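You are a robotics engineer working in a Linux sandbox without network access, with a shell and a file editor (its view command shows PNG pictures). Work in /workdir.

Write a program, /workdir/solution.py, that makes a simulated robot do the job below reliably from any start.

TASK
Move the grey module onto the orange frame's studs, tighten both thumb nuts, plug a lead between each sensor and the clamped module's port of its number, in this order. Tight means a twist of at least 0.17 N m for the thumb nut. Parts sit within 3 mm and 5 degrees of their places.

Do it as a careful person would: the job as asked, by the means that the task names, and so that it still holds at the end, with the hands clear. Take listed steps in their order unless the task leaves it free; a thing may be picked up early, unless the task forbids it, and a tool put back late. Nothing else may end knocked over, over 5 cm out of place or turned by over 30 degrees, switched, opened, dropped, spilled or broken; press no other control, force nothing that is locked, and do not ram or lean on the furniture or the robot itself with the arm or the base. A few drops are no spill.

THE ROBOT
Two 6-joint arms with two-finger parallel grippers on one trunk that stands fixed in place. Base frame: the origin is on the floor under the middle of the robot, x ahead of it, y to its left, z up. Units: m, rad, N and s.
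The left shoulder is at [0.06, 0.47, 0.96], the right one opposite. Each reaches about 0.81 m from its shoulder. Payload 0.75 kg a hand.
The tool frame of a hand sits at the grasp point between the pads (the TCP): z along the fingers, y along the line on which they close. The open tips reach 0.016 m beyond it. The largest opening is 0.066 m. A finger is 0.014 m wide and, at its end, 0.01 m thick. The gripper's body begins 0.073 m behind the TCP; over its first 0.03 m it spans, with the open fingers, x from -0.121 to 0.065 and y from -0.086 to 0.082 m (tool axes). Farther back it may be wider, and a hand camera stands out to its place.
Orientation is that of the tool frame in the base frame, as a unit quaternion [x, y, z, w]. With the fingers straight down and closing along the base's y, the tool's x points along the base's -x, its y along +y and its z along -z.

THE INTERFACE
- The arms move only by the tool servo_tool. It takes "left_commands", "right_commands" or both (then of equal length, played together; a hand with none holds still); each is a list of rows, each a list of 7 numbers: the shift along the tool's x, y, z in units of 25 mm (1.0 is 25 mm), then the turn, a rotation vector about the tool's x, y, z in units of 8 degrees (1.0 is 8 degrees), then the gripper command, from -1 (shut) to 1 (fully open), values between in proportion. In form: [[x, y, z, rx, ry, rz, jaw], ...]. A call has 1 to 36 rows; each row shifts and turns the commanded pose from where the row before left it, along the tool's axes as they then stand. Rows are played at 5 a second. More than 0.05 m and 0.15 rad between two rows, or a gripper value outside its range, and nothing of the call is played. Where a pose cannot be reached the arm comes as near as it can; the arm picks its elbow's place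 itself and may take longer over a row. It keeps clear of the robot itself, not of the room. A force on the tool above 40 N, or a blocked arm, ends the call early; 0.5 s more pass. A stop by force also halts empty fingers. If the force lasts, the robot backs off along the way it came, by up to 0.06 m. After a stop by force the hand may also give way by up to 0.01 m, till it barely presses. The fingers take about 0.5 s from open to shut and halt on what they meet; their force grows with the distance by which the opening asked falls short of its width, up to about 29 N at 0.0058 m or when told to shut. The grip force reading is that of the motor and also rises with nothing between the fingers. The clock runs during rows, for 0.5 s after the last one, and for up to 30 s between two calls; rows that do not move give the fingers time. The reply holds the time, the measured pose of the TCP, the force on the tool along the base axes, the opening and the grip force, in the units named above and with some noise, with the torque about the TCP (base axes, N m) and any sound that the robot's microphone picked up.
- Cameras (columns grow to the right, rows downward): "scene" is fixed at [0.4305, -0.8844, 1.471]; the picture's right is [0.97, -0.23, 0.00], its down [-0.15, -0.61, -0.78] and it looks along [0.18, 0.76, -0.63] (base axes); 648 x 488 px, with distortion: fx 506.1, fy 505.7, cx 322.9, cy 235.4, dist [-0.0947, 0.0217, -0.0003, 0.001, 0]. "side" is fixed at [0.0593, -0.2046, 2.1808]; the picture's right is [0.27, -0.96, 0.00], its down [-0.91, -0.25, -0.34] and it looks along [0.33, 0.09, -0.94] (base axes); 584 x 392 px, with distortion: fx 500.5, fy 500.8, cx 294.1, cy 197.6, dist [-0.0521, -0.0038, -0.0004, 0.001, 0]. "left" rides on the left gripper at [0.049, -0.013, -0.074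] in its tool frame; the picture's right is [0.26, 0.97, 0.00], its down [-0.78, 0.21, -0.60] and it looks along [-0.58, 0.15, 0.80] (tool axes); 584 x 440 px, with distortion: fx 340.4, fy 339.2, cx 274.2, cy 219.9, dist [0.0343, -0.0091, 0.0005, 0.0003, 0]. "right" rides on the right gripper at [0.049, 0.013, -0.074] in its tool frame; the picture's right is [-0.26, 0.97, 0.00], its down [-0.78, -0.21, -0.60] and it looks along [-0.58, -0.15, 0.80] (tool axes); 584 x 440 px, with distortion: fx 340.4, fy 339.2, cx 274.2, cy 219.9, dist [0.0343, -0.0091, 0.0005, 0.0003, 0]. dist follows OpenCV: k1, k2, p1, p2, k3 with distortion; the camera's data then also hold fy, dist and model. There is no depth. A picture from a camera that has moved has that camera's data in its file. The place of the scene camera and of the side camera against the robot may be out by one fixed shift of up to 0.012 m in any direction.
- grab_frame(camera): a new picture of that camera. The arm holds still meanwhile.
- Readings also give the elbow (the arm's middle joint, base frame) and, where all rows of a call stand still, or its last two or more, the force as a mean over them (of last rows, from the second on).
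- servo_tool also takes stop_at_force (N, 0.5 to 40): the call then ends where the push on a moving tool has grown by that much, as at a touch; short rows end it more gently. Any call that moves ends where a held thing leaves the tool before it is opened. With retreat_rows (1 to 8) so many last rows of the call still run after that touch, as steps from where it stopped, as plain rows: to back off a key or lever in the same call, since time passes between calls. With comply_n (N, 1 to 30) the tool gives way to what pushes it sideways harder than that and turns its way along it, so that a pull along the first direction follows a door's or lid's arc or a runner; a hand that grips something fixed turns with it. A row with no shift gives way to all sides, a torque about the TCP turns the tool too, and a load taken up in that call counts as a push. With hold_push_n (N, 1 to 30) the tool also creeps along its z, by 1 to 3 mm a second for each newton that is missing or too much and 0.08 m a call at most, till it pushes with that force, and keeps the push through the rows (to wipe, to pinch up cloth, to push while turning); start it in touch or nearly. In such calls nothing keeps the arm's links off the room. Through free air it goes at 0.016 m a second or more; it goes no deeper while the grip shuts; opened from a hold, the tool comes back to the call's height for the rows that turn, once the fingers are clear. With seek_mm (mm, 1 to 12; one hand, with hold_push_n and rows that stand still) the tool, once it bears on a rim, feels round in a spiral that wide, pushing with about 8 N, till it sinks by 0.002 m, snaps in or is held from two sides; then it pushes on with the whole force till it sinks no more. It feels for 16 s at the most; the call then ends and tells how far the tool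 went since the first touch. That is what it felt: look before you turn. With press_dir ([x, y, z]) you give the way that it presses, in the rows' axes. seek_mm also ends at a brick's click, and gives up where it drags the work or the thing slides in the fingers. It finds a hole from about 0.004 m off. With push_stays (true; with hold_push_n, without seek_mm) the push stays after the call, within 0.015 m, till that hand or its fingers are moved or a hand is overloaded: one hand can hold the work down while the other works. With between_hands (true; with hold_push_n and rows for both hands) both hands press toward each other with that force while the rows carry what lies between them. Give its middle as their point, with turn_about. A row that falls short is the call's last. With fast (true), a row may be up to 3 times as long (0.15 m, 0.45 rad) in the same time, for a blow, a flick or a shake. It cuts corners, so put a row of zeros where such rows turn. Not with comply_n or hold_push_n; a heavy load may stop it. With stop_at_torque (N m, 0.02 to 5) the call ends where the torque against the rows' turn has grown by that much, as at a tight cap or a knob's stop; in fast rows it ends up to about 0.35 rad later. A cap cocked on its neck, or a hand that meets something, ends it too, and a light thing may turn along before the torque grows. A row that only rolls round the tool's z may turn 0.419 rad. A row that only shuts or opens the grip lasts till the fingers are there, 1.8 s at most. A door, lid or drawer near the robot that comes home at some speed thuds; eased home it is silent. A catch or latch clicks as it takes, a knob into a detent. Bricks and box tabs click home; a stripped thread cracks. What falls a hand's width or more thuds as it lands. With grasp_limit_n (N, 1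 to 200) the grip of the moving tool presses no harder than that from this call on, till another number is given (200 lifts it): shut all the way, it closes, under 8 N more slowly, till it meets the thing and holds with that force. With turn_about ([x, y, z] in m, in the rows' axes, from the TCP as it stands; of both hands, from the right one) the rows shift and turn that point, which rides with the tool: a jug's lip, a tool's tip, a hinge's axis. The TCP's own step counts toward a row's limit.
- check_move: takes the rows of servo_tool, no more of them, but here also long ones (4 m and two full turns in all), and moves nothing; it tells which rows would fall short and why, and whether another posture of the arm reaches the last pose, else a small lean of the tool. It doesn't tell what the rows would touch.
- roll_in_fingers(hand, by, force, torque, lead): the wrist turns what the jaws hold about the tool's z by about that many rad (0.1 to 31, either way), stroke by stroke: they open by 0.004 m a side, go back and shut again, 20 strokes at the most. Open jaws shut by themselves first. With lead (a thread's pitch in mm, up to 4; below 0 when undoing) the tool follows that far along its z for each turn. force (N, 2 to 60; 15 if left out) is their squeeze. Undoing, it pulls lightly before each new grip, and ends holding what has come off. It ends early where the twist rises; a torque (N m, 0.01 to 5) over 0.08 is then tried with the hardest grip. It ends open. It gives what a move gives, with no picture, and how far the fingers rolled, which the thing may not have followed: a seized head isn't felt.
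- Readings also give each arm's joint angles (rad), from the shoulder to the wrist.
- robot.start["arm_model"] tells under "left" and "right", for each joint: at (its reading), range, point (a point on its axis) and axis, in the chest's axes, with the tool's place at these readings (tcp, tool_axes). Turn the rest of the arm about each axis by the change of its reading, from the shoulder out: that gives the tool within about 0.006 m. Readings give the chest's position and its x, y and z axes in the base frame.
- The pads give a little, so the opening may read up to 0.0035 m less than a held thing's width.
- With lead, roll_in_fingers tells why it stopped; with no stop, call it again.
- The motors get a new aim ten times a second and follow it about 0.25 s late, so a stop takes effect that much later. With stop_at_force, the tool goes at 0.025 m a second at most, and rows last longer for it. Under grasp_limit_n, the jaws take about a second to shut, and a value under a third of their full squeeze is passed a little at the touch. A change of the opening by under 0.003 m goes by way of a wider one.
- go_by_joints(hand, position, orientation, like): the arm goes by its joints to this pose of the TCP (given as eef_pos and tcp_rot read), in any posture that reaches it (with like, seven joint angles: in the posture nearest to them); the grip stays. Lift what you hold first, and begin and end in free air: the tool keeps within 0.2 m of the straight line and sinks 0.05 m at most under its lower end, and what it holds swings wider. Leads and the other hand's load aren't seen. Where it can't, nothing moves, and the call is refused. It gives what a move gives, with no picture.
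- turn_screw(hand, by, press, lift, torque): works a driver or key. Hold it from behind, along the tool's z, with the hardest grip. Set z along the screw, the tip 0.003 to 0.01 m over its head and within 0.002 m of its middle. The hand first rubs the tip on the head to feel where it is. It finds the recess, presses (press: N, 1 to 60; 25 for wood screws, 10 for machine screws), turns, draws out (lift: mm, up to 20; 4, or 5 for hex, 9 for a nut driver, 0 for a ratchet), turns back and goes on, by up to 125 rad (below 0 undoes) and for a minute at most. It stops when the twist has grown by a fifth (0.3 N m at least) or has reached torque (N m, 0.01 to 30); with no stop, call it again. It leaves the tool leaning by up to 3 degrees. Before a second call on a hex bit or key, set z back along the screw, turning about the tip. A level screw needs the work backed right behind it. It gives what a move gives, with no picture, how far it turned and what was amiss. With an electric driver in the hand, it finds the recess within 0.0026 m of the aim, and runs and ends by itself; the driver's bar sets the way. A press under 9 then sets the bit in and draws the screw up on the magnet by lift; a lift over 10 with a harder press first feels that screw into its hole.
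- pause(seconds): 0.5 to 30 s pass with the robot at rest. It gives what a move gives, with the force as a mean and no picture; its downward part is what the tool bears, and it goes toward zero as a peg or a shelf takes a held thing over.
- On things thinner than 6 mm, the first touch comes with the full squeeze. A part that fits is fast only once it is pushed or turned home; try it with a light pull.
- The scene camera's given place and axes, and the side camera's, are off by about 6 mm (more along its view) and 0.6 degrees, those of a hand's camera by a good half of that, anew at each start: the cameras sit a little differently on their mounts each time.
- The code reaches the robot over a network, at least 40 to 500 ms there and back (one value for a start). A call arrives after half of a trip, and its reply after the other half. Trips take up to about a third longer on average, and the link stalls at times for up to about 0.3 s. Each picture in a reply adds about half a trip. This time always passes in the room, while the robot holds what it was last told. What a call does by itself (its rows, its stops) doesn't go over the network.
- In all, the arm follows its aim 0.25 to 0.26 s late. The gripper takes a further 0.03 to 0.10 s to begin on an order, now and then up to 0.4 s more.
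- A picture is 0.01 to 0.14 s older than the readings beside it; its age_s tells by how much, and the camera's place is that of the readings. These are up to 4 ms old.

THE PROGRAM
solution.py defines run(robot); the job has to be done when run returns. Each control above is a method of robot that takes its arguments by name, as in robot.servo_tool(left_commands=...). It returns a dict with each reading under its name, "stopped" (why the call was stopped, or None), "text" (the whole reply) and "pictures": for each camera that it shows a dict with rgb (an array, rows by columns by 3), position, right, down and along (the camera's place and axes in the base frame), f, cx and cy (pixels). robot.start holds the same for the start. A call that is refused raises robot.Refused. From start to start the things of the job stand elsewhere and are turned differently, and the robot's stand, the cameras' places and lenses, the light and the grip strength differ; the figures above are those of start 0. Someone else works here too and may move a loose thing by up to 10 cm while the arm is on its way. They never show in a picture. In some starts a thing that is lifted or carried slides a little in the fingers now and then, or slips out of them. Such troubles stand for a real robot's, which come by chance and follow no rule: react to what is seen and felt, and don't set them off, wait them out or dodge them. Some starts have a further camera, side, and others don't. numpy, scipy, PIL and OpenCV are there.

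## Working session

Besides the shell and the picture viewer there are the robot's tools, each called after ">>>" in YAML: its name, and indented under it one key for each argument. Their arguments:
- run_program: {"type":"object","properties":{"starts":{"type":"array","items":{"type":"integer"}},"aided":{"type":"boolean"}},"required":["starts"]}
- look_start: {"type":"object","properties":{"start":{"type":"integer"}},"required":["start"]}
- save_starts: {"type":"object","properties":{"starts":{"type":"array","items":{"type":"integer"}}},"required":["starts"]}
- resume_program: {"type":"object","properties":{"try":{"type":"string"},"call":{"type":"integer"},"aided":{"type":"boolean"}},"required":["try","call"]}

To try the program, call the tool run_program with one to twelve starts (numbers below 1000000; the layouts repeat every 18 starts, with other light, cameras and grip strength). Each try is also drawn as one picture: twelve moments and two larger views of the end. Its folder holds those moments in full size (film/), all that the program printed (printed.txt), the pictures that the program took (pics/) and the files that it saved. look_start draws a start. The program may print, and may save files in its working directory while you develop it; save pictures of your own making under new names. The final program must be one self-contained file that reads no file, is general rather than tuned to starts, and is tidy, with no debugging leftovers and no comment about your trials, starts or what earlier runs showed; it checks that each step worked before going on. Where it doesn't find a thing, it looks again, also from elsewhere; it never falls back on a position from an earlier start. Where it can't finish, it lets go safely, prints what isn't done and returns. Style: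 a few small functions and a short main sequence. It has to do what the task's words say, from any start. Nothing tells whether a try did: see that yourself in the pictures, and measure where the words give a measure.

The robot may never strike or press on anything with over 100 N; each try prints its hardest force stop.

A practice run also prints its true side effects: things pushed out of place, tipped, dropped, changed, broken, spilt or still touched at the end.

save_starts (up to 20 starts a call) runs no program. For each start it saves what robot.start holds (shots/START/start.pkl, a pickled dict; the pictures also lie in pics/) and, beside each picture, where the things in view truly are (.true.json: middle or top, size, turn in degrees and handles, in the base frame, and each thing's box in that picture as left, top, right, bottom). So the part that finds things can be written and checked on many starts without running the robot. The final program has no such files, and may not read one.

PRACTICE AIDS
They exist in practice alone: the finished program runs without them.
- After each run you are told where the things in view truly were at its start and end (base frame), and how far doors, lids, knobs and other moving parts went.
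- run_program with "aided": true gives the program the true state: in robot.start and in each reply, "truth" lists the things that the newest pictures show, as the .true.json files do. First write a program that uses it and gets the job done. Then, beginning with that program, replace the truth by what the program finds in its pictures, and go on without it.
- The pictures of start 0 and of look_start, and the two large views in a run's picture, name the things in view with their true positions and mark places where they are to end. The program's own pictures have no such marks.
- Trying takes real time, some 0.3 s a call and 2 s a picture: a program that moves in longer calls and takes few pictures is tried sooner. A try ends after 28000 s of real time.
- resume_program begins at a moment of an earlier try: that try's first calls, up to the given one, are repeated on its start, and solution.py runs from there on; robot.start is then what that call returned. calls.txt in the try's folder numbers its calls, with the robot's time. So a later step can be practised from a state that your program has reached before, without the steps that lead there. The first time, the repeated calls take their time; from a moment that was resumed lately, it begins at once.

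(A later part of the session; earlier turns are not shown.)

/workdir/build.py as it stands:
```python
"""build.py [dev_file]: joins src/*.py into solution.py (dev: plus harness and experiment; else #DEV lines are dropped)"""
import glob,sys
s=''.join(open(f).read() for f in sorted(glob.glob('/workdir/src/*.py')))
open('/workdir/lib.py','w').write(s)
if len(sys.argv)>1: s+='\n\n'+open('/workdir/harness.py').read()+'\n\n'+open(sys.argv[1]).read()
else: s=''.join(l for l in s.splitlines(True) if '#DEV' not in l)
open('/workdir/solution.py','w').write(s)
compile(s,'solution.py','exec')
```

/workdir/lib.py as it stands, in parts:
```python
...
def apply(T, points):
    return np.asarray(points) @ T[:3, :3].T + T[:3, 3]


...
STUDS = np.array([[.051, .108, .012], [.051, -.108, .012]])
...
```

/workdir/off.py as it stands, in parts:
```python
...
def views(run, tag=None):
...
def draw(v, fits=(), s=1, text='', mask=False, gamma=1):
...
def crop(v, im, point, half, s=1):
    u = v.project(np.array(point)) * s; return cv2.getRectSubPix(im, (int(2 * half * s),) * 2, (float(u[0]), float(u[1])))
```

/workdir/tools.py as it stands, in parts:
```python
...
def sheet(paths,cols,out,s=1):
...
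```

>>> resume_program:
  try: "019_start9"
  call: 43
  aided: true

```text
start 9: the program ran to its end; ended at 1702 s after 384 calls; force stops 0; side effects: none; picture: runs/024_start9/film.png
truly, at the start (base frame, m): small electronic module middle [0.463, 0.308, 0.763], turned -88.0 degrees; thumb nut middle [0.529, 0.237, 0.75], turned -65.0 degrees; thumb nut middle [0.64, 0.264, 0.75], turned 108.0 degrees; sensor lead middle [0.434, -0.359, 0.743]; lead plug middle [0.406, -0.268, 0.747], turned -179.0 degrees; lead plug middle [0.446, -0.264, 0.747], turned -176.0 degrees; sensor lead middle [0.491, -0.326, 0.743]; lead plug middle [0.484, -0.231, 0.747], turned 168.0 degrees; lead plug middle [0.524, -0.237, 0.747], turned 171.0 degrees; sensor lead middle [0.569, -0.333, 0.743]; lead plug middle [0.562, -0.238, 0.747], turned 168.0 degrees; lead plug middle [0.602, -0.244, 0.747], turned 171.0 degrees; sensor lead middle [0.663, -0.322, 0.743]; lead plug middle [0.661, -0.227, 0.747], turned 165.0 degrees; lead plug middle [0.7, -0.235, 0.747], turned 168.0 degrees
truly, at the end (base frame, m): small electronic module middle [0.589, 0.0, 0.805], turned -90.0 degrees; thumb nut middle [0.601, 0.108, 0.803], turned 99.0 degrees; thumb nut middle [0.64, 0.264, 0.75], turned 108.0 degrees; sensor lead middle [0.434, -0.359, 0.743]; lead plug middle [0.406, -0.268, 0.747], turned -179.0 degrees; lead plug middle [0.446, -0.264, 0.747], turned -176.0 degrees; sensor lead middle [0.491, -0.326, 0.743]; lead plug middle [0.484, -0.231, 0.747], turned 168.0 degrees; lead plug middle [0.524, -0.237, 0.747], turned 171.0 degrees; sensor lead middle [0.569, -0.333, 0.743]; lead plug middle [0.562, -0.238, 0.747], turned 168.0 degrees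; lead plug middle [0.602, -0.244, 0.747], turned 171.0 degrees; sensor lead middle [0.663, -0.322, 0.743]; lead plug middle [0.661, -0.227, 0.747], turned 165.0 degrees; lead plug middle [0.7, -0.235, 0.747], turned 168.0 degrees; leaflet middle [0.843, 0.324, 0.873], turned -81.0 degrees
-5.93 -6.7 ] T [0.07, 0.15, 0.12] 0.0237 [array([601., 108., 802.]), array([640., 264., 750.])]
[321 1236s] 26 turned 2168 [-0.62 -4.75 -6.8 ] T [-0.03, 0.05, 0.23] 0.0235 [array([601., 108., 802.]), array([640., 264., 750.])]
[328 1272s] 27 turned 2248 [-0.26 -4.91 -6.69] T [0.12, -0.09, 0.14] 0.0235 [array([601., 108., 802.]), array([640., 264., 750.])]
[333 1285s]    seen [-0.02  0.77 -3.19] 22 [array([601., 108., 802.]), array([640., 264., 750.])]
[336 1308s] 28 turned 2329 [-0.45 -4.23 -6.61] T [-0.1, -0.01, 0.17] 0.0236 [array([601., 108., 802.]), array([640., 264., 750.])]
[343 1344s] 29 turned 2409 [-0.31 -4.29 -6.82] T [0.08, -0.07, 0.21] 0.0236 [array([601., 108., 802.]), array([640., 264., 750.])]
[350 1373s] 30 turned 2490 [-0.34 -4.02 -6.71] T [-0.09, -0.1, 0.12] 0.0235 [array([601., 108., 802.]), array([640., 264., 750.])]
[355 1386s]    seen [ 0.23 -0.47 -3.98] 20 [array([601., 108., 802.]), array([640., 264., 750.])]
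[358 1409s] 31 turned 2570 [-0.66 -4.14 -6.54] T [0.09, 0.2, 0.08] 0.0234 [array([601., 108., 802.]), array([640., 264., 750.])]
[365 1445s] 32 turned 2650 [-0.63 -4.32 -6.64] T [0.1, -0.12, 0.15] 0.0236 [array([601., 108., 802.]), array([640., 264., 750.])]
[372 1477s] 33 turned 2731 [-0.72 -3.88 -6.62] T [0.09, 0.13, 0.13] 0.0235 [array([601., 108., 802.]), array([640., 264., 750.])]
[377 1490s]    seen [ 0.17 -0.45 -4.11] 21 [array([601., 108., 803.]), array([640., 264., 750.])]
[380 1512s] 34 turned 2811 [-0.53 -3.67 -6.79] T [-0.14, -0.07, 0.12] 0.0236 [array([601., 108., 802.]), array([640., 264., 750.])]
[387 1546s] 35 turned 2891 [-0.54 -3.41 -6.5 ] T [0.06, 0.05, 0.18] 0.0237 [array([601., 108., 802.]), array([640., 264., 750.])]
[394 1579s] 36 turned 2972 [-0.37 -4.04 -6.56] T [-0.1, 0.06, 0.17] 0.0234 [array([601., 108., 803.]), array([640., 264., 750.])]
[399 1592s]    seen [-0.11  0.8  -6.41] 20 [array([601., 108., 803.]), array([640., 264., 750.])]
[402 1611s] 37 turned 3052 [-0.43 -3.47 -6.61] T [-0.02, 0.02, 0.18] 0.0232 [array([601., 108., 803.]), array([640., 264., 750.])]
[409 1646s] 38 turned 3132 [-0.65 -3.73 -6.72] T [0.04, -0.03, 0.16] 0.0234 [array([601., 108., 803.]), array([640., 264., 750.])]
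[416 1680s] 39 turned 3212 [-0.44 -3.97 -6.61] T [0.03, 0.11, 0.16] 0.0236 [array([601., 108., 803.]), array([640., 264., 750.])]
[421 1693s]    seen [-0.03  0.52 -3.45] 21 [array([601., 108., 803.]), array([640., 264., 750.])]
[423 1696s] [array([601., 107., 803.]), array([640., 264., 750.])]
[427 1701s] cpu 55
```

```bash
cd /workdir; head -36 runs/024_start9/printed.txt | cut -c1-170 | sed 's/, array(\[640., 264., 750.\])//'; python3 - <<'E'
from off import *
V=views('024_start9'); V=[v for v in V if v.e['tag'] in('held','turn')]; print([(v.e['n'],v.e['hand']) for v in V])
F=V[0].e['frame']; p=apply(F,STUDS[0])
ims=[draw(V[k],text=V[k].e['n'],gamma=.7) for k in (0,2)]+[cv2.resize(crop(V[k],draw(V[k],s=3,gamma=.7),p,70,3),(440,440)) for k in (3,5,-1)]+[draw(V[6],text=V[6].e['n'],gamma=.7)]
sheet(ims,3,'v/a.png',.75)
E
```

```text
[48 185s] module at [472.18 306.57 739.74] miss [-123.6  310.5  -42.2   -0.1    0.3    1.9] [array([463., 308., 763.])]
mount_module: the module is no longer where it was
[60 217s] module at [471.61 388.34 738.57] miss [-124.2  392.3  -43.3   -0.5    0.2    1. ] [array([462., 389., 763.])]
[73 258s] anchor [ 0.1 -1.2 -1.3 -0.   0.  -0. ] 215
[73 258s] held [ 1.4  2.5 -3.7  4.4  0.1  0.6] 103 0.77
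[78 266s] peck [0. 0.] at [-0.49  1.11] left 1.0
[86 288s] module at [595.37  -1.88 780.41] miss [-0.4  2.  -1.5 -0.2  0.1  0.1] [array([590.,   1., 805.])]
[91 307s] nut [535.48 234.49 737.93] [array([529., 237., 750.])]
[97 324s] nut seen [ 1.36 -0.46 -0.8 ] 53 0.87 tilt 29.999999999999996
[102 331s] held nut [-0.1 -1.4  0.9  0.1  1.8 -0. ] 38 0.95 0.0229
[102 331s] tilt 32.10090871038231 run [ -3.77 -83.77]
[104 337s] held nut [ 0.1 -0.2 -0.2  0.  -0.1 -0. ] 36 0.94 0.0229
[107 342s] hover [-0.54 -0.26 13.13]
[111 351s] 0 [-1.58  1.14  9.8 ]
[112 352s] 2 [-0.67  1.82  6.09]
[113 353s] 4 [-0.41  1.82  5.8 ]
[114 354s] 4 [-0.46  1.91  5.78]
[115 354s] [array([601., 108., 803.])]
[117 372s] 0 turned 80 [-0.9   1.35  4.84] T [0.24, -0.14, 0.13] 0.0229 [array([601., 108., 803.])]
[121 375s]    open [array([601., 108., 803.])]
[127 390s]    seen [0.47 1.34 4.91] 50 [array([601., 108., 803.])]
[130 407s] 1 turned 161 [-1.01 -0.26  2.57] T [0.0, -0.12, 0.12] 0.0241 [array([601., 108., 803.])]
[141 442s] 2 turned 241 [-0.98  0.48  0.99] T [0.02, 0.02, 0.13] 0.0242 [array([601., 108., 802.])]
[149 472s] 3 turned 321 [-0.61 -0.97  1.56] T [-0.08, -0.09, 0.09] 0.0232 [array([601., 108., 802.])]
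[154 485s]    seen [0.51 1.06 4.16] 50 [array([601., 108., 802.])]
[157 504s] 4 turned 401 [-0.8  -1.03  1.6 ] T [-0.05, -0.04, 0.13] 0.0238 [array([601., 108., 802.])]
[164 534s] 5 turned 481 [-0.62 -1.61  1.68] T [-0.1, 0.04, 0.16] 0.0236 [array([601., 108., 802.])]
[171 562s] 6 turned 562 [-0.9  -0.93  0.6 ] T [0.11, -0.08, 0.1] 0.0238 [array([601., 108., 801.])]
[176 575s]    seen [0.42 1.15 3.46] 51 [array([601., 108., 801.])]
[179 596s] 7 turned 642 [-0.94 -1.14 -0.5 ] T [0.14, -0.06, 0.13] 0.0236 [array([601., 108., 801.])]
[189 628s] 8 turned 722 [-0.77 -1.86 -1.74] T [-0.01, -0.03, 0.08] 0.0239 [array([601., 108., 801.])]
[196 656s] 9 turned 803 [-0.53 -1.19 -3.84] T [0.06, -0.09, 0.15] 0.0235 [array([601., 108., 801.])]
[201 669s]    seen [0.55 1.12 3.29] 53 [array([601., 108., 801.])]
[204 690s] 10 turned 883 [-0.77 -1.39 -3.89] T [0.11, -0.14, 0.16] 0.0237 [array([601., 108., 801.])]
[211 719s] 11 turned 963 [-0.76 -1.66 -4.83] T [-0.03, -0.05, 0.17] 0.0235 [array([601., 108., 801.])]
[218 752s] 12 turned 1044 [-0.8  -2.04 -5.2 ] T [0.05, -0.04, 0.11] 0.0234 [array([601., 108., 801.])]
[(102, 'left'), (104, 'left'), (108, 'left'), (110, 'right'), (115, 'right'), (118, 'right'), (121, 'right'), (127, 'left'), (131, 'right'), (142, 'right'), (154, 'left'), (176, 'left'), (201, 'left'), (223, 'left'), (245, 'left'), (267, 'left'), (289, 'left'), (311, 'left'), (333, 'left'), (355, 'left'), (377, 'left'), (399, 'left'), (421, 'left'), (423, 'right'), (427, 'right')]
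```

View /workdir/v/a.png

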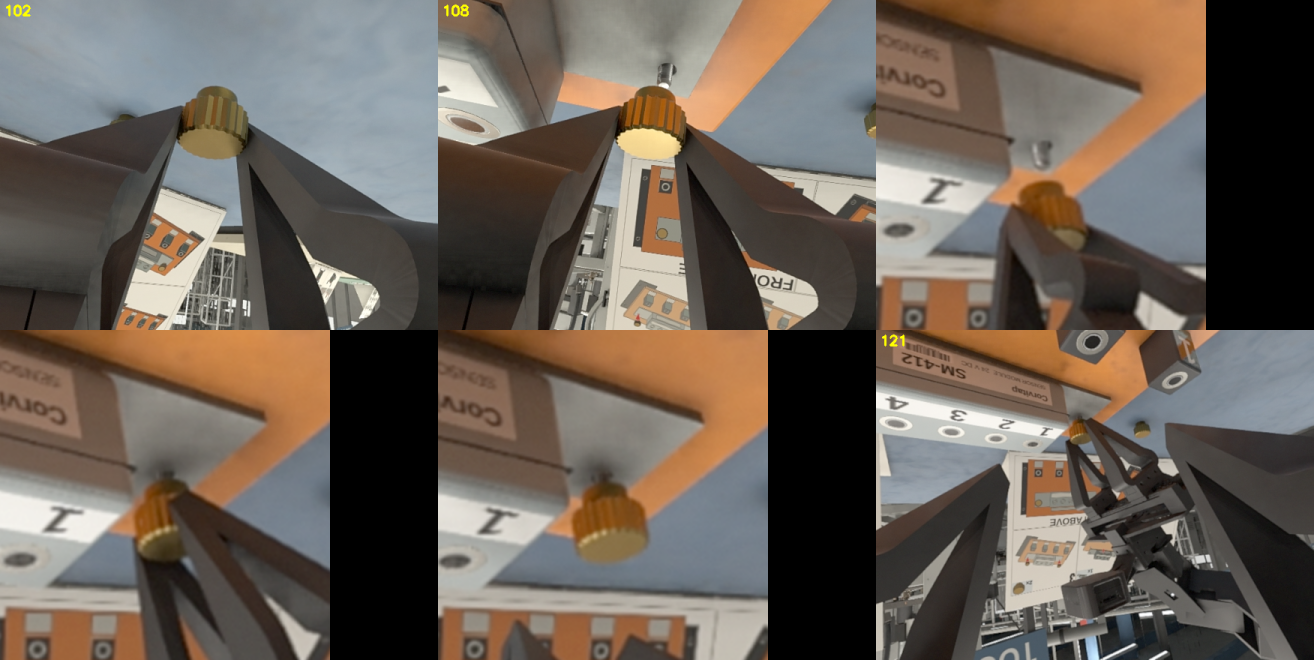

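```bash
cd /workdir && ls && wc -l src/*.py
```

```text
__pycache__
ba.py
build.py
dev.py
e1.py
e2.py
e3.py
e4.py
e5.py
e6.py
e7.py
e8.py
e9.py
geo_fing.py
geo_frame.py
geo_mod.py
harness.py
kin.py
lib.py
off.py
pics
runs
shots
solution.py
src
start0
t1.py
t10.py
t11.py
t12.py
t13.py
t2.py
t3.py
t4.py
t5.py
t6.py
t7.py
t8.py
t9.py
tools.py
v
vis.py
  104 src/10_math.py
  249 src/20_arm.py
  172 src/30_see.py
  107 src/40_parts.py
  159 src/50_sight.py
   62 src/55_find.py
   62 src/60_job.py
   45 src/61_fit_in.py
  157 src/62_module.py
  103 src/64_nuts.py
   14 src/90_main.py
 1234 total
```

```bash
cd /workdir && cat src/10_math.py src/20_arm.py
```

```text
"""Mounts the module on the frame, tightens both thumb nuts and plugs in the four sensor leads."""
import itertools

import cv2
import numpy as np
from scipy.spatial.transform import Rotation

# ---------------------------------------------------------------- poses (4 x 4 matrices; m, rad)

X, Y, Z = np.eye(3)
DEG, MM = np.pi / 180, 1e-3
inv, norm = np.linalg.inv, np.linalg.norm


class Trouble(Exception):
    """A step did not work; the text says which."""


def rot(vector):
    return Rotation.from_rotvec(vector).as_matrix()


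def rotvec(R):
    return Rotation.from_matrix(R).as_rotvec()


def about(axis, angle):
    """Rotation about base axis 0, 1 or 2; the angle may be an array."""
    R = np.zeros(np.shape(angle) + (3, 3))
    i, j = (axis + 1) % 3, (axis + 2) % 3
    R[..., axis, axis] = 1
    R[..., i, i] = R[..., j, j] = np.cos(angle)
    R[..., j, i] = np.sin(angle)
    R[..., i, j] = -R[..., j, i]
    return R


def pose(R=np.eye(3), p=(0, 0, 0)):
    T = np.eye(4)
    T[:3, :3], T[:3, 3] = R, p
    return T


def flat(x, y, z, yaw=0.):
    return pose(about(2, yaw), (x, y, z))


def shifted(T, shift):
    return pose(T[:3, :3], T[:3, 3] + shift)


def nudged(T, step):
    """T shifted by step[:3] and turned by step[3:] about its own origin."""
    return pose(rot(step[3:]) @ T[:3, :3], T[:3, 3] + step[:3])


def gap(A, B):
    """The step that takes B to A."""
    return np.r_[A[:3, 3] - B[:3, 3], rotvec(A[:3, :3] @ B[:3, :3].T)]


def apply(T, points):
    return np.asarray(points) @ T[:3, :3].T + T[:3, 3]


def unit(v):
    return np.asarray(v, float) / norm(v)


def wrap(angle):
    return (angle + np.pi) % (2 * np.pi) - np.pi


def heading(v):
    return np.arctan2(v[1], v[0])


def between(a, b):
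    return np.arccos(np.clip(unit(a) @ unit(b), -1, 1))


def axes_along(z, toward=X):
    """Axes with this z, and x as near as it can be to `toward`."""
    z = unit(z)
    y = np.cross(z, toward)
    y = unit(y if norm(y) > 1e-6 else np.cross(z, Y))
    return np.c_[np.cross(y, z), y, z]


def leaning(azimuth, tilt, roll=0.):
    """Tool axes with the fingers `tilt` off straight down toward `azimuth`; roll 0 has the camera below."""
    return about(2, azimuth) @ about(1, np.pi - tilt) @ about(2, roll)


def spread(shift, turn):
    """Covariance of a pose from its standard deviations (one or three of each)."""
    return np.diag(np.r_[np.broadcast_to(shift, 3), np.broadcast_to(turn, 3)] ** 2)


def carried(covariance, A, point):
    """A covariance given in the axes of pose A, as that of a point which rides along (base axes)."""
    L = np.kron(np.eye(2), A[:3, :3])
    L[:3, 3:] = np.cross(A[:3, :3].T, point - A[:3, 3]).T
    return L @ covariance @ L.T


# ---------------------------------------------------------------- the arms

SIDE = {'left': 1, 'right': -1}
UPPER_ARM, FOREARM, HAND, CROOK = np.hypot(.3, .06), .3, .1997, np.arctan2(.06, .3)
# The wrist is kept bent one way and the elbow off straight, where rows can be followed.
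LOWEST = np.array([-2.9, -1.7, .47, -2.95, .24, -2.95])
HIGHEST = np.array([2.9, 1.215, 2.8, 2.95, 2.12, 2.95])
STIFFNESS = np.array([80., 240, 220, 55, 70, 25])
WIDEST = .066


def chain(shoulder, q):
    """Elbow, wrist, TCP and tool axes; q may hold many postures."""
    q = np.asarray(q)
    base = about(2, q[..., 0])
    elbow = shoulder + (base @ about(1, q[..., 1] + CROOK))[..., 2] * UPPER_ARM
    R = base @ about(1, q[..., 1] + q[..., 2])
    wrist = elbow + R[..., 2] * FOREARM
    R = R @ about(2, q[..., 3]) @ about(1, q[..., 4]) @ about(2, q[..., 5])
    return elbow, wrist, wrist + R[..., 2] * HAND, R


def solve_joints(shoulder, T):
    """Joint angles for a tool pose, as near as the arm's length allows."""
    w = T[:3, 3] - T[:3, 2] * HAND - shoulder
    bend = np.arccos(np.clip((w @ w - UPPER_ARM ** 2 - FOREARM ** 2) / (2 * UPPER_ARM * FOREARM), -1, 1))
    lift = np.arctan2(norm(w[:2]), w[2]) - np.arctan2(FOREARM * np.sin(bend), UPPER_ARM + FOREARM * np.cos(bend))
    M = (about(2, heading(w)) @ about(1, lift + bend)).T @ T[:3, :3]
    return np.array([heading(w), lift - CROOK, bend + CROOK, np.arctan2(M[1, 2], M[0, 2]),
                     np.arccos(np.clip(M[2, 2], -1, 1)), np.arctan2(M[2, 1], -M[2, 0])])


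def hand_balls(side, opening):
    """Balls (x, y, z, radius; tool axes) that cover the fingers, the gripper and its cameras."""
    balls = []
    for s in (1, -1):
        for x, y, z, r in ((2, 4, 10, 6), (1, 6, 0, 8), (5, 8, -13, 9), (-5, 8, -13, 9), (7, 12, -30, 12),
                           (-10, 12, -30, 12), (5, 18, -52, 20), (-10, 18, -52, 20)):
            balls.append((x, s * (opening / 2 / MM + y), z, r))
    balls += [(x, y, -93, 20) for x in (-12, 12) for y in (-66, -33, 0, 33, 66)]
    balls += [(47, y - 13 * side, z, 18) for y in (-12, 12) for z in (-91, -112)]
    balls += [(x, y, z, 24) for x, z in ((-50, -110), (-75, -100), (-97, -97), (-97, -125)) for y in (-10, 10)]
    balls += [(0, 0, z, 45) for z in (-130, -165, -200)]
    return np.array(balls) * MM


class Arm:
    """One arm. Its poses are true ones: the readings corrected by the joints' measured offsets."""

    def __init__(self, robot, hand, room):
        self.robot, self.hand, self.room, self.side = robot, hand, room, SIDE[hand]
        self.shoulder = np.array(robot.start['chest position']) + [.06, .47 * self.side, 0]
        self.offsets, self.strain, self.lens = np.zeros(6), np.zeros(6), None
        self.opening, self.held, self.load, self.other = WIDEST, 0., np.zeros((0, 4)), None
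        self.note(robot.start)
        self.aim = self.reading - self.friction(self.reading)[0]

    def note(self, reply):
        mirror = np.array([-self.side, 1, 1, -self.side, 1, -self.side])
        self.reading = np.delete(reply[self.hand + '_joint angles'], 2) * mirror
        self.rounding = reply[self.hand + '_eef_pos'] - self.tool_at(self.reading)[:3, 3]
        self.width = reply[self.hand + '_gripper_width']
        self.force = np.array(reply[self.hand + '_force'])

    def tool_at(self, q):
        return pose(*chain(self.shoulder, q)[:1:-1])

    def joints_for(self, T):
        return solve_joints(self.shoulder, T)

    @property
    def joints(self):
        return self.reading + self.offsets

    @property
    def pose(self):
        return shifted(self.tool_at(self.joints), self.rounding)

    def slack(self, q):
        """How far a posture is from the joints' limits."""
        return np.minimum(q - self.offsets - LOWEST, HIGHEST - q + self.offsets).min(-1)

    def jacobian(self, q, point):
        """How a point of the tool shifts, and the tool turns, with each joint."""
        at = pose(p=point)
        return np.array([gap(self.tool_at(q + 1e-5 * e) @ at, self.tool_at(q) @ at) for e in np.eye(6)]).T / 1e-5

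    def friction(self, q):
        """How far each joint sags under its aim, and half the band in which it sticks."""
        reach = norm((self.tool_at(q)[:3, 3] - self.shoulder)[:2])
        return (np.array([0, 2.71 * reach - .23, .46, 0, .2, 0]) * DEG,
                np.array([.27, 1.2 * reach, .45, .15, .15, .27]) * DEG)

    # -- keeping clear

    def balls(self, q, opening=None):
        """Centres and radii of the balls that cover the arm and its load in these postures."""
        elbow, wrist, tcp, R = chain(self.shoulder, np.atleast_2d(q))
        hand = np.vstack([hand_balls(self.side, self.width if opening is None else opening), self.load])
        links = [elbow + (wrist - elbow) * t for t in np.linspace(0, .85, 6)]
        centres = np.concatenate([tcp[:, None] + hand[:, :3] @ R.swapaxes(1, 2), np.stack(links, 1)], 1)
        return centres, np.r_[hand[:, 3], [.045] * len(links)]

    def clearance(self, q, opening=None, alone=False):
        """Least distance to the things in the room and to the other arm, for each posture."""
        centres, radii = self.balls(q, opening)
        free = (self.room.distance(centres) - radii).min(1)
        if alone:
            return free
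        others, sizes = self.other.balls(self.other.joints)
        apart = norm(centres[:, :, None] - others[0], axis=-1) - radii[:, None] - sizes
        return np.minimum(free, apart.min((1, 2)))

    def route(self, goal, margin=.025):
        """Postures that lead to the goal with room to spare, over a stop between if need be."""
        start, rng = self.joints, np.random.default_rng(0)
        ends = np.minimum(self.clearance([start, goal]) - 2 * MM, margin)

        def passable(a, b):
            qs = np.linspace(a, b, 3 + int(np.abs(b - a).max() / .05))
            away = [norm(self.balls(qs)[0] - self.balls(end)[0], axis=2).max(1) for end in (start, goal)]
            needed = np.minimum(margin, np.minimum(ends[0] + .15 * away[0], ends[1] + .15 * away[1]))
            return (self.clearance(qs) >= needed - 1e-6).all()

        def raised(q, lift, back):
            T = self.tool_at(q)
            return self.joints_for(shifted(T, lift * Z + back * unit((self.shoulder - T[:3, 3]) * [1, 1, 0])))

        options = [[]] + [[raised(start, h, b), raised(goal, h, b)] for h in (.04, .09, .16) for b in (0, .06)]
        options += [[raised(start, *rng.uniform(0, .2, 2)),
                     raised(start + rng.uniform(size=6) * (goal - start), *rng.uniform([.05, 0], [.3, .25])),
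                     raised(goal, *rng.uniform(0, .2, 2))] for _ in range(60)]
        for stops in options:
            stops = [start, *(np.clip(q, LOWEST + self.offsets, HIGHEST + self.offsets) for q in stops), goal]
            if all(passable(a, b) for a, b in zip(stops, stops[1:])):
                return stops[1:]
        raise Trouble('the %s arm finds no free way' % self.hand)

    # -- moving

    def call(self, name, **arguments):
        reply = getattr(self.robot, name)(**arguments)
        self.note(reply)
        self.other.note(reply)
        return reply

    def rows_to(self, aims):
        """Rows that take the commanded pose through these aims (joint angles as read)."""
        rows, jaw = [], float(np.clip(2 * self.opening / WIDEST - 1, -1, 1))
        for aim in aims:
            step = gap(self.tool_at(aim), self.tool_at(self.aim))
            for q in np.linspace(self.aim, aim, 2 + int(max(norm(step[:3]) / .045, norm(step[3:]) / .135)))[1:]:
                D = inv(self.tool_at(self.aim)) @ self.tool_at(q)
                rows.append(np.r_[D[:3, 3] / .025, rotvec(D[:3, :3]) / (8 * DEG), jaw].round(5).tolist())
                self.aim = q
        return rows

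    def play(self, aims, **options):
        rows = self.rows_to(aims)
        for first in range(0, len(rows), 36):
            reply = self.call('servo_tool', **{self.hand + '_commands': rows[first:first + 36]}, **options)
            reply['short'] = bool(reply['stopped']) or 'out of reach' in reply['text']
            if reply['short']:
                self.aim, self.strain = self.reading, np.zeros(6)
                break
        if self.width < self.held - min(.004, self.held / 2):
            self.carry()
            raise Trouble('a part slipped out of the %s hand' % self.hand)
        return reply

    def follow(self, stops, pace=1., push=None, **options):
        """Runs through these postures, with each moving joint aimed past its friction.

        With push (a point of the tool, force and torque) the soft joints are strained so that it bears on so."""
        path = [self.joints]
        for q in stops:
            step, swing = gap(self.tool_at(q), self.tool_at(path[-1])), np.abs(q - path[-1])
            rows = max(norm(step[:3]) / .03, swing[:3].sum() / .08, swing[3:].sum() / .12) / pace
            path += list(np.linspace(path[-1], q, 2 + int(rows))[1:])
        lead, aims = self.aim - self.strain - self.reading + self.friction(self.reading)[0], []
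        for before, q in zip(path, path[1:]):
            sag, band = self.friction(q)
            lead = np.clip(lead * (q != before) + 12 * (q - before), -band, band)
            self.strain = self.jacobian(q, push[0]).T @ np.r_[push[1], push[2]] / STIFFNESS if push else np.zeros(6)
            aims.append(q - self.offsets - sag + lead + self.strain)
        reply = self.play(aims, **options)
        if not push and not reply['short']:
            trust = 1 if len(path) > 3 else .6
            self.aim = self.aim + trust * (self.reading - self.friction(self.reading)[0] + lead - self.aim)
        return reply

    def grip(self, opening, **options):
        if opening:
            self.carry()
        self.opening = opening
        return self.play([self.aim], **options)

    def carry(self, balls=np.zeros((0, 4)), grip=np.eye(4)):
        """Notes what the hand holds, as balls in the part's axes; `grip` is the tool's pose in those axes."""
        self.load, self.held = np.c_[apply(inv(grip), balls[:, :3]), balls[:, 3]], self.width * (len(balls) > 0)

    def insist(self, stops, what, **options):
        reply = self.follow(stops, **options)
        if reply['short']:
            raise Trouble('the %s arm was held up on its way %s' % (self.hand, what))

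    def move(self, T, pace=1.):
        """Goes to a pose round whatever is in the way."""
        goal = self.joints_for(T)
        if self.follow(self.route(goal), pace)['short']:
            self.insist(self.route(goal), 'to a pose', pace=pace / 2)

    def straight(self, T, start=None):
        """Postures along the straight line to a pose."""
        start = self.pose if start is None else start
        step = gap(T, start)
        count = 1 + int(max(norm(step[:3]) / .015, norm(step[3:]) / .06))
        return np.array([self.joints_for(nudged(start, step * k / count)) for k in range(1, count + 1)])

    def slide(self, T, pace=.5, **options):
        """Goes straight to a pose."""
        stops = self.straight(T)
        if np.abs(np.diff(np.vstack([self.joints, stops]), axis=0)).max() > .7:
            raise Trouble('the %s wrist cannot follow a straight line' % self.hand)
        return self.follow(stops, pace, **options)

    def settle(self, T, point=(0, 0, 0), within=1.2 * MM, tries=6):
        """Works a point of the tool onto its place; each joint that is near enough is left alone."""
        for _ in range(tries):
            now = self.pose
            miss, askew = apply(T, point) - apply(now, point), norm(gap(T, now)[3:]) > .8 * DEG
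            if norm(miss) < within and not askew:
                break
            step = self.joints_for(T if askew else shifted(now, miss)) - self.joints_for(now)
            if not askew:
                J = self.jacobian(self.joints, point)[:3, :3]
                step[:3], step[3:] = np.linalg.solve(J.T @ J + 1e-3 * np.eye(3), J.T @ miss), 0
                step[:3] *= norm(J, axis=0) * np.abs(step[:3]) > within / 2
            self.follow([self.joints + step])
        return norm(apply(T, point) - apply(self.pose, point))

    def press(self, T, point, force, torque=(0, 0, 0), pace=.25, **options):
        """Aims at a pose in contact; each joint that is near enough is left alone."""
        stops = self.straight(T)
        idle = (norm(self.jacobian(self.joints, point)[:3], axis=0) + .1) * np.abs(stops - self.joints).max(0) < .5 * MM
        stops[:, idle] = self.joints[idle]
        return self.follow(stops, pace, (point, force, torque), **options)
```

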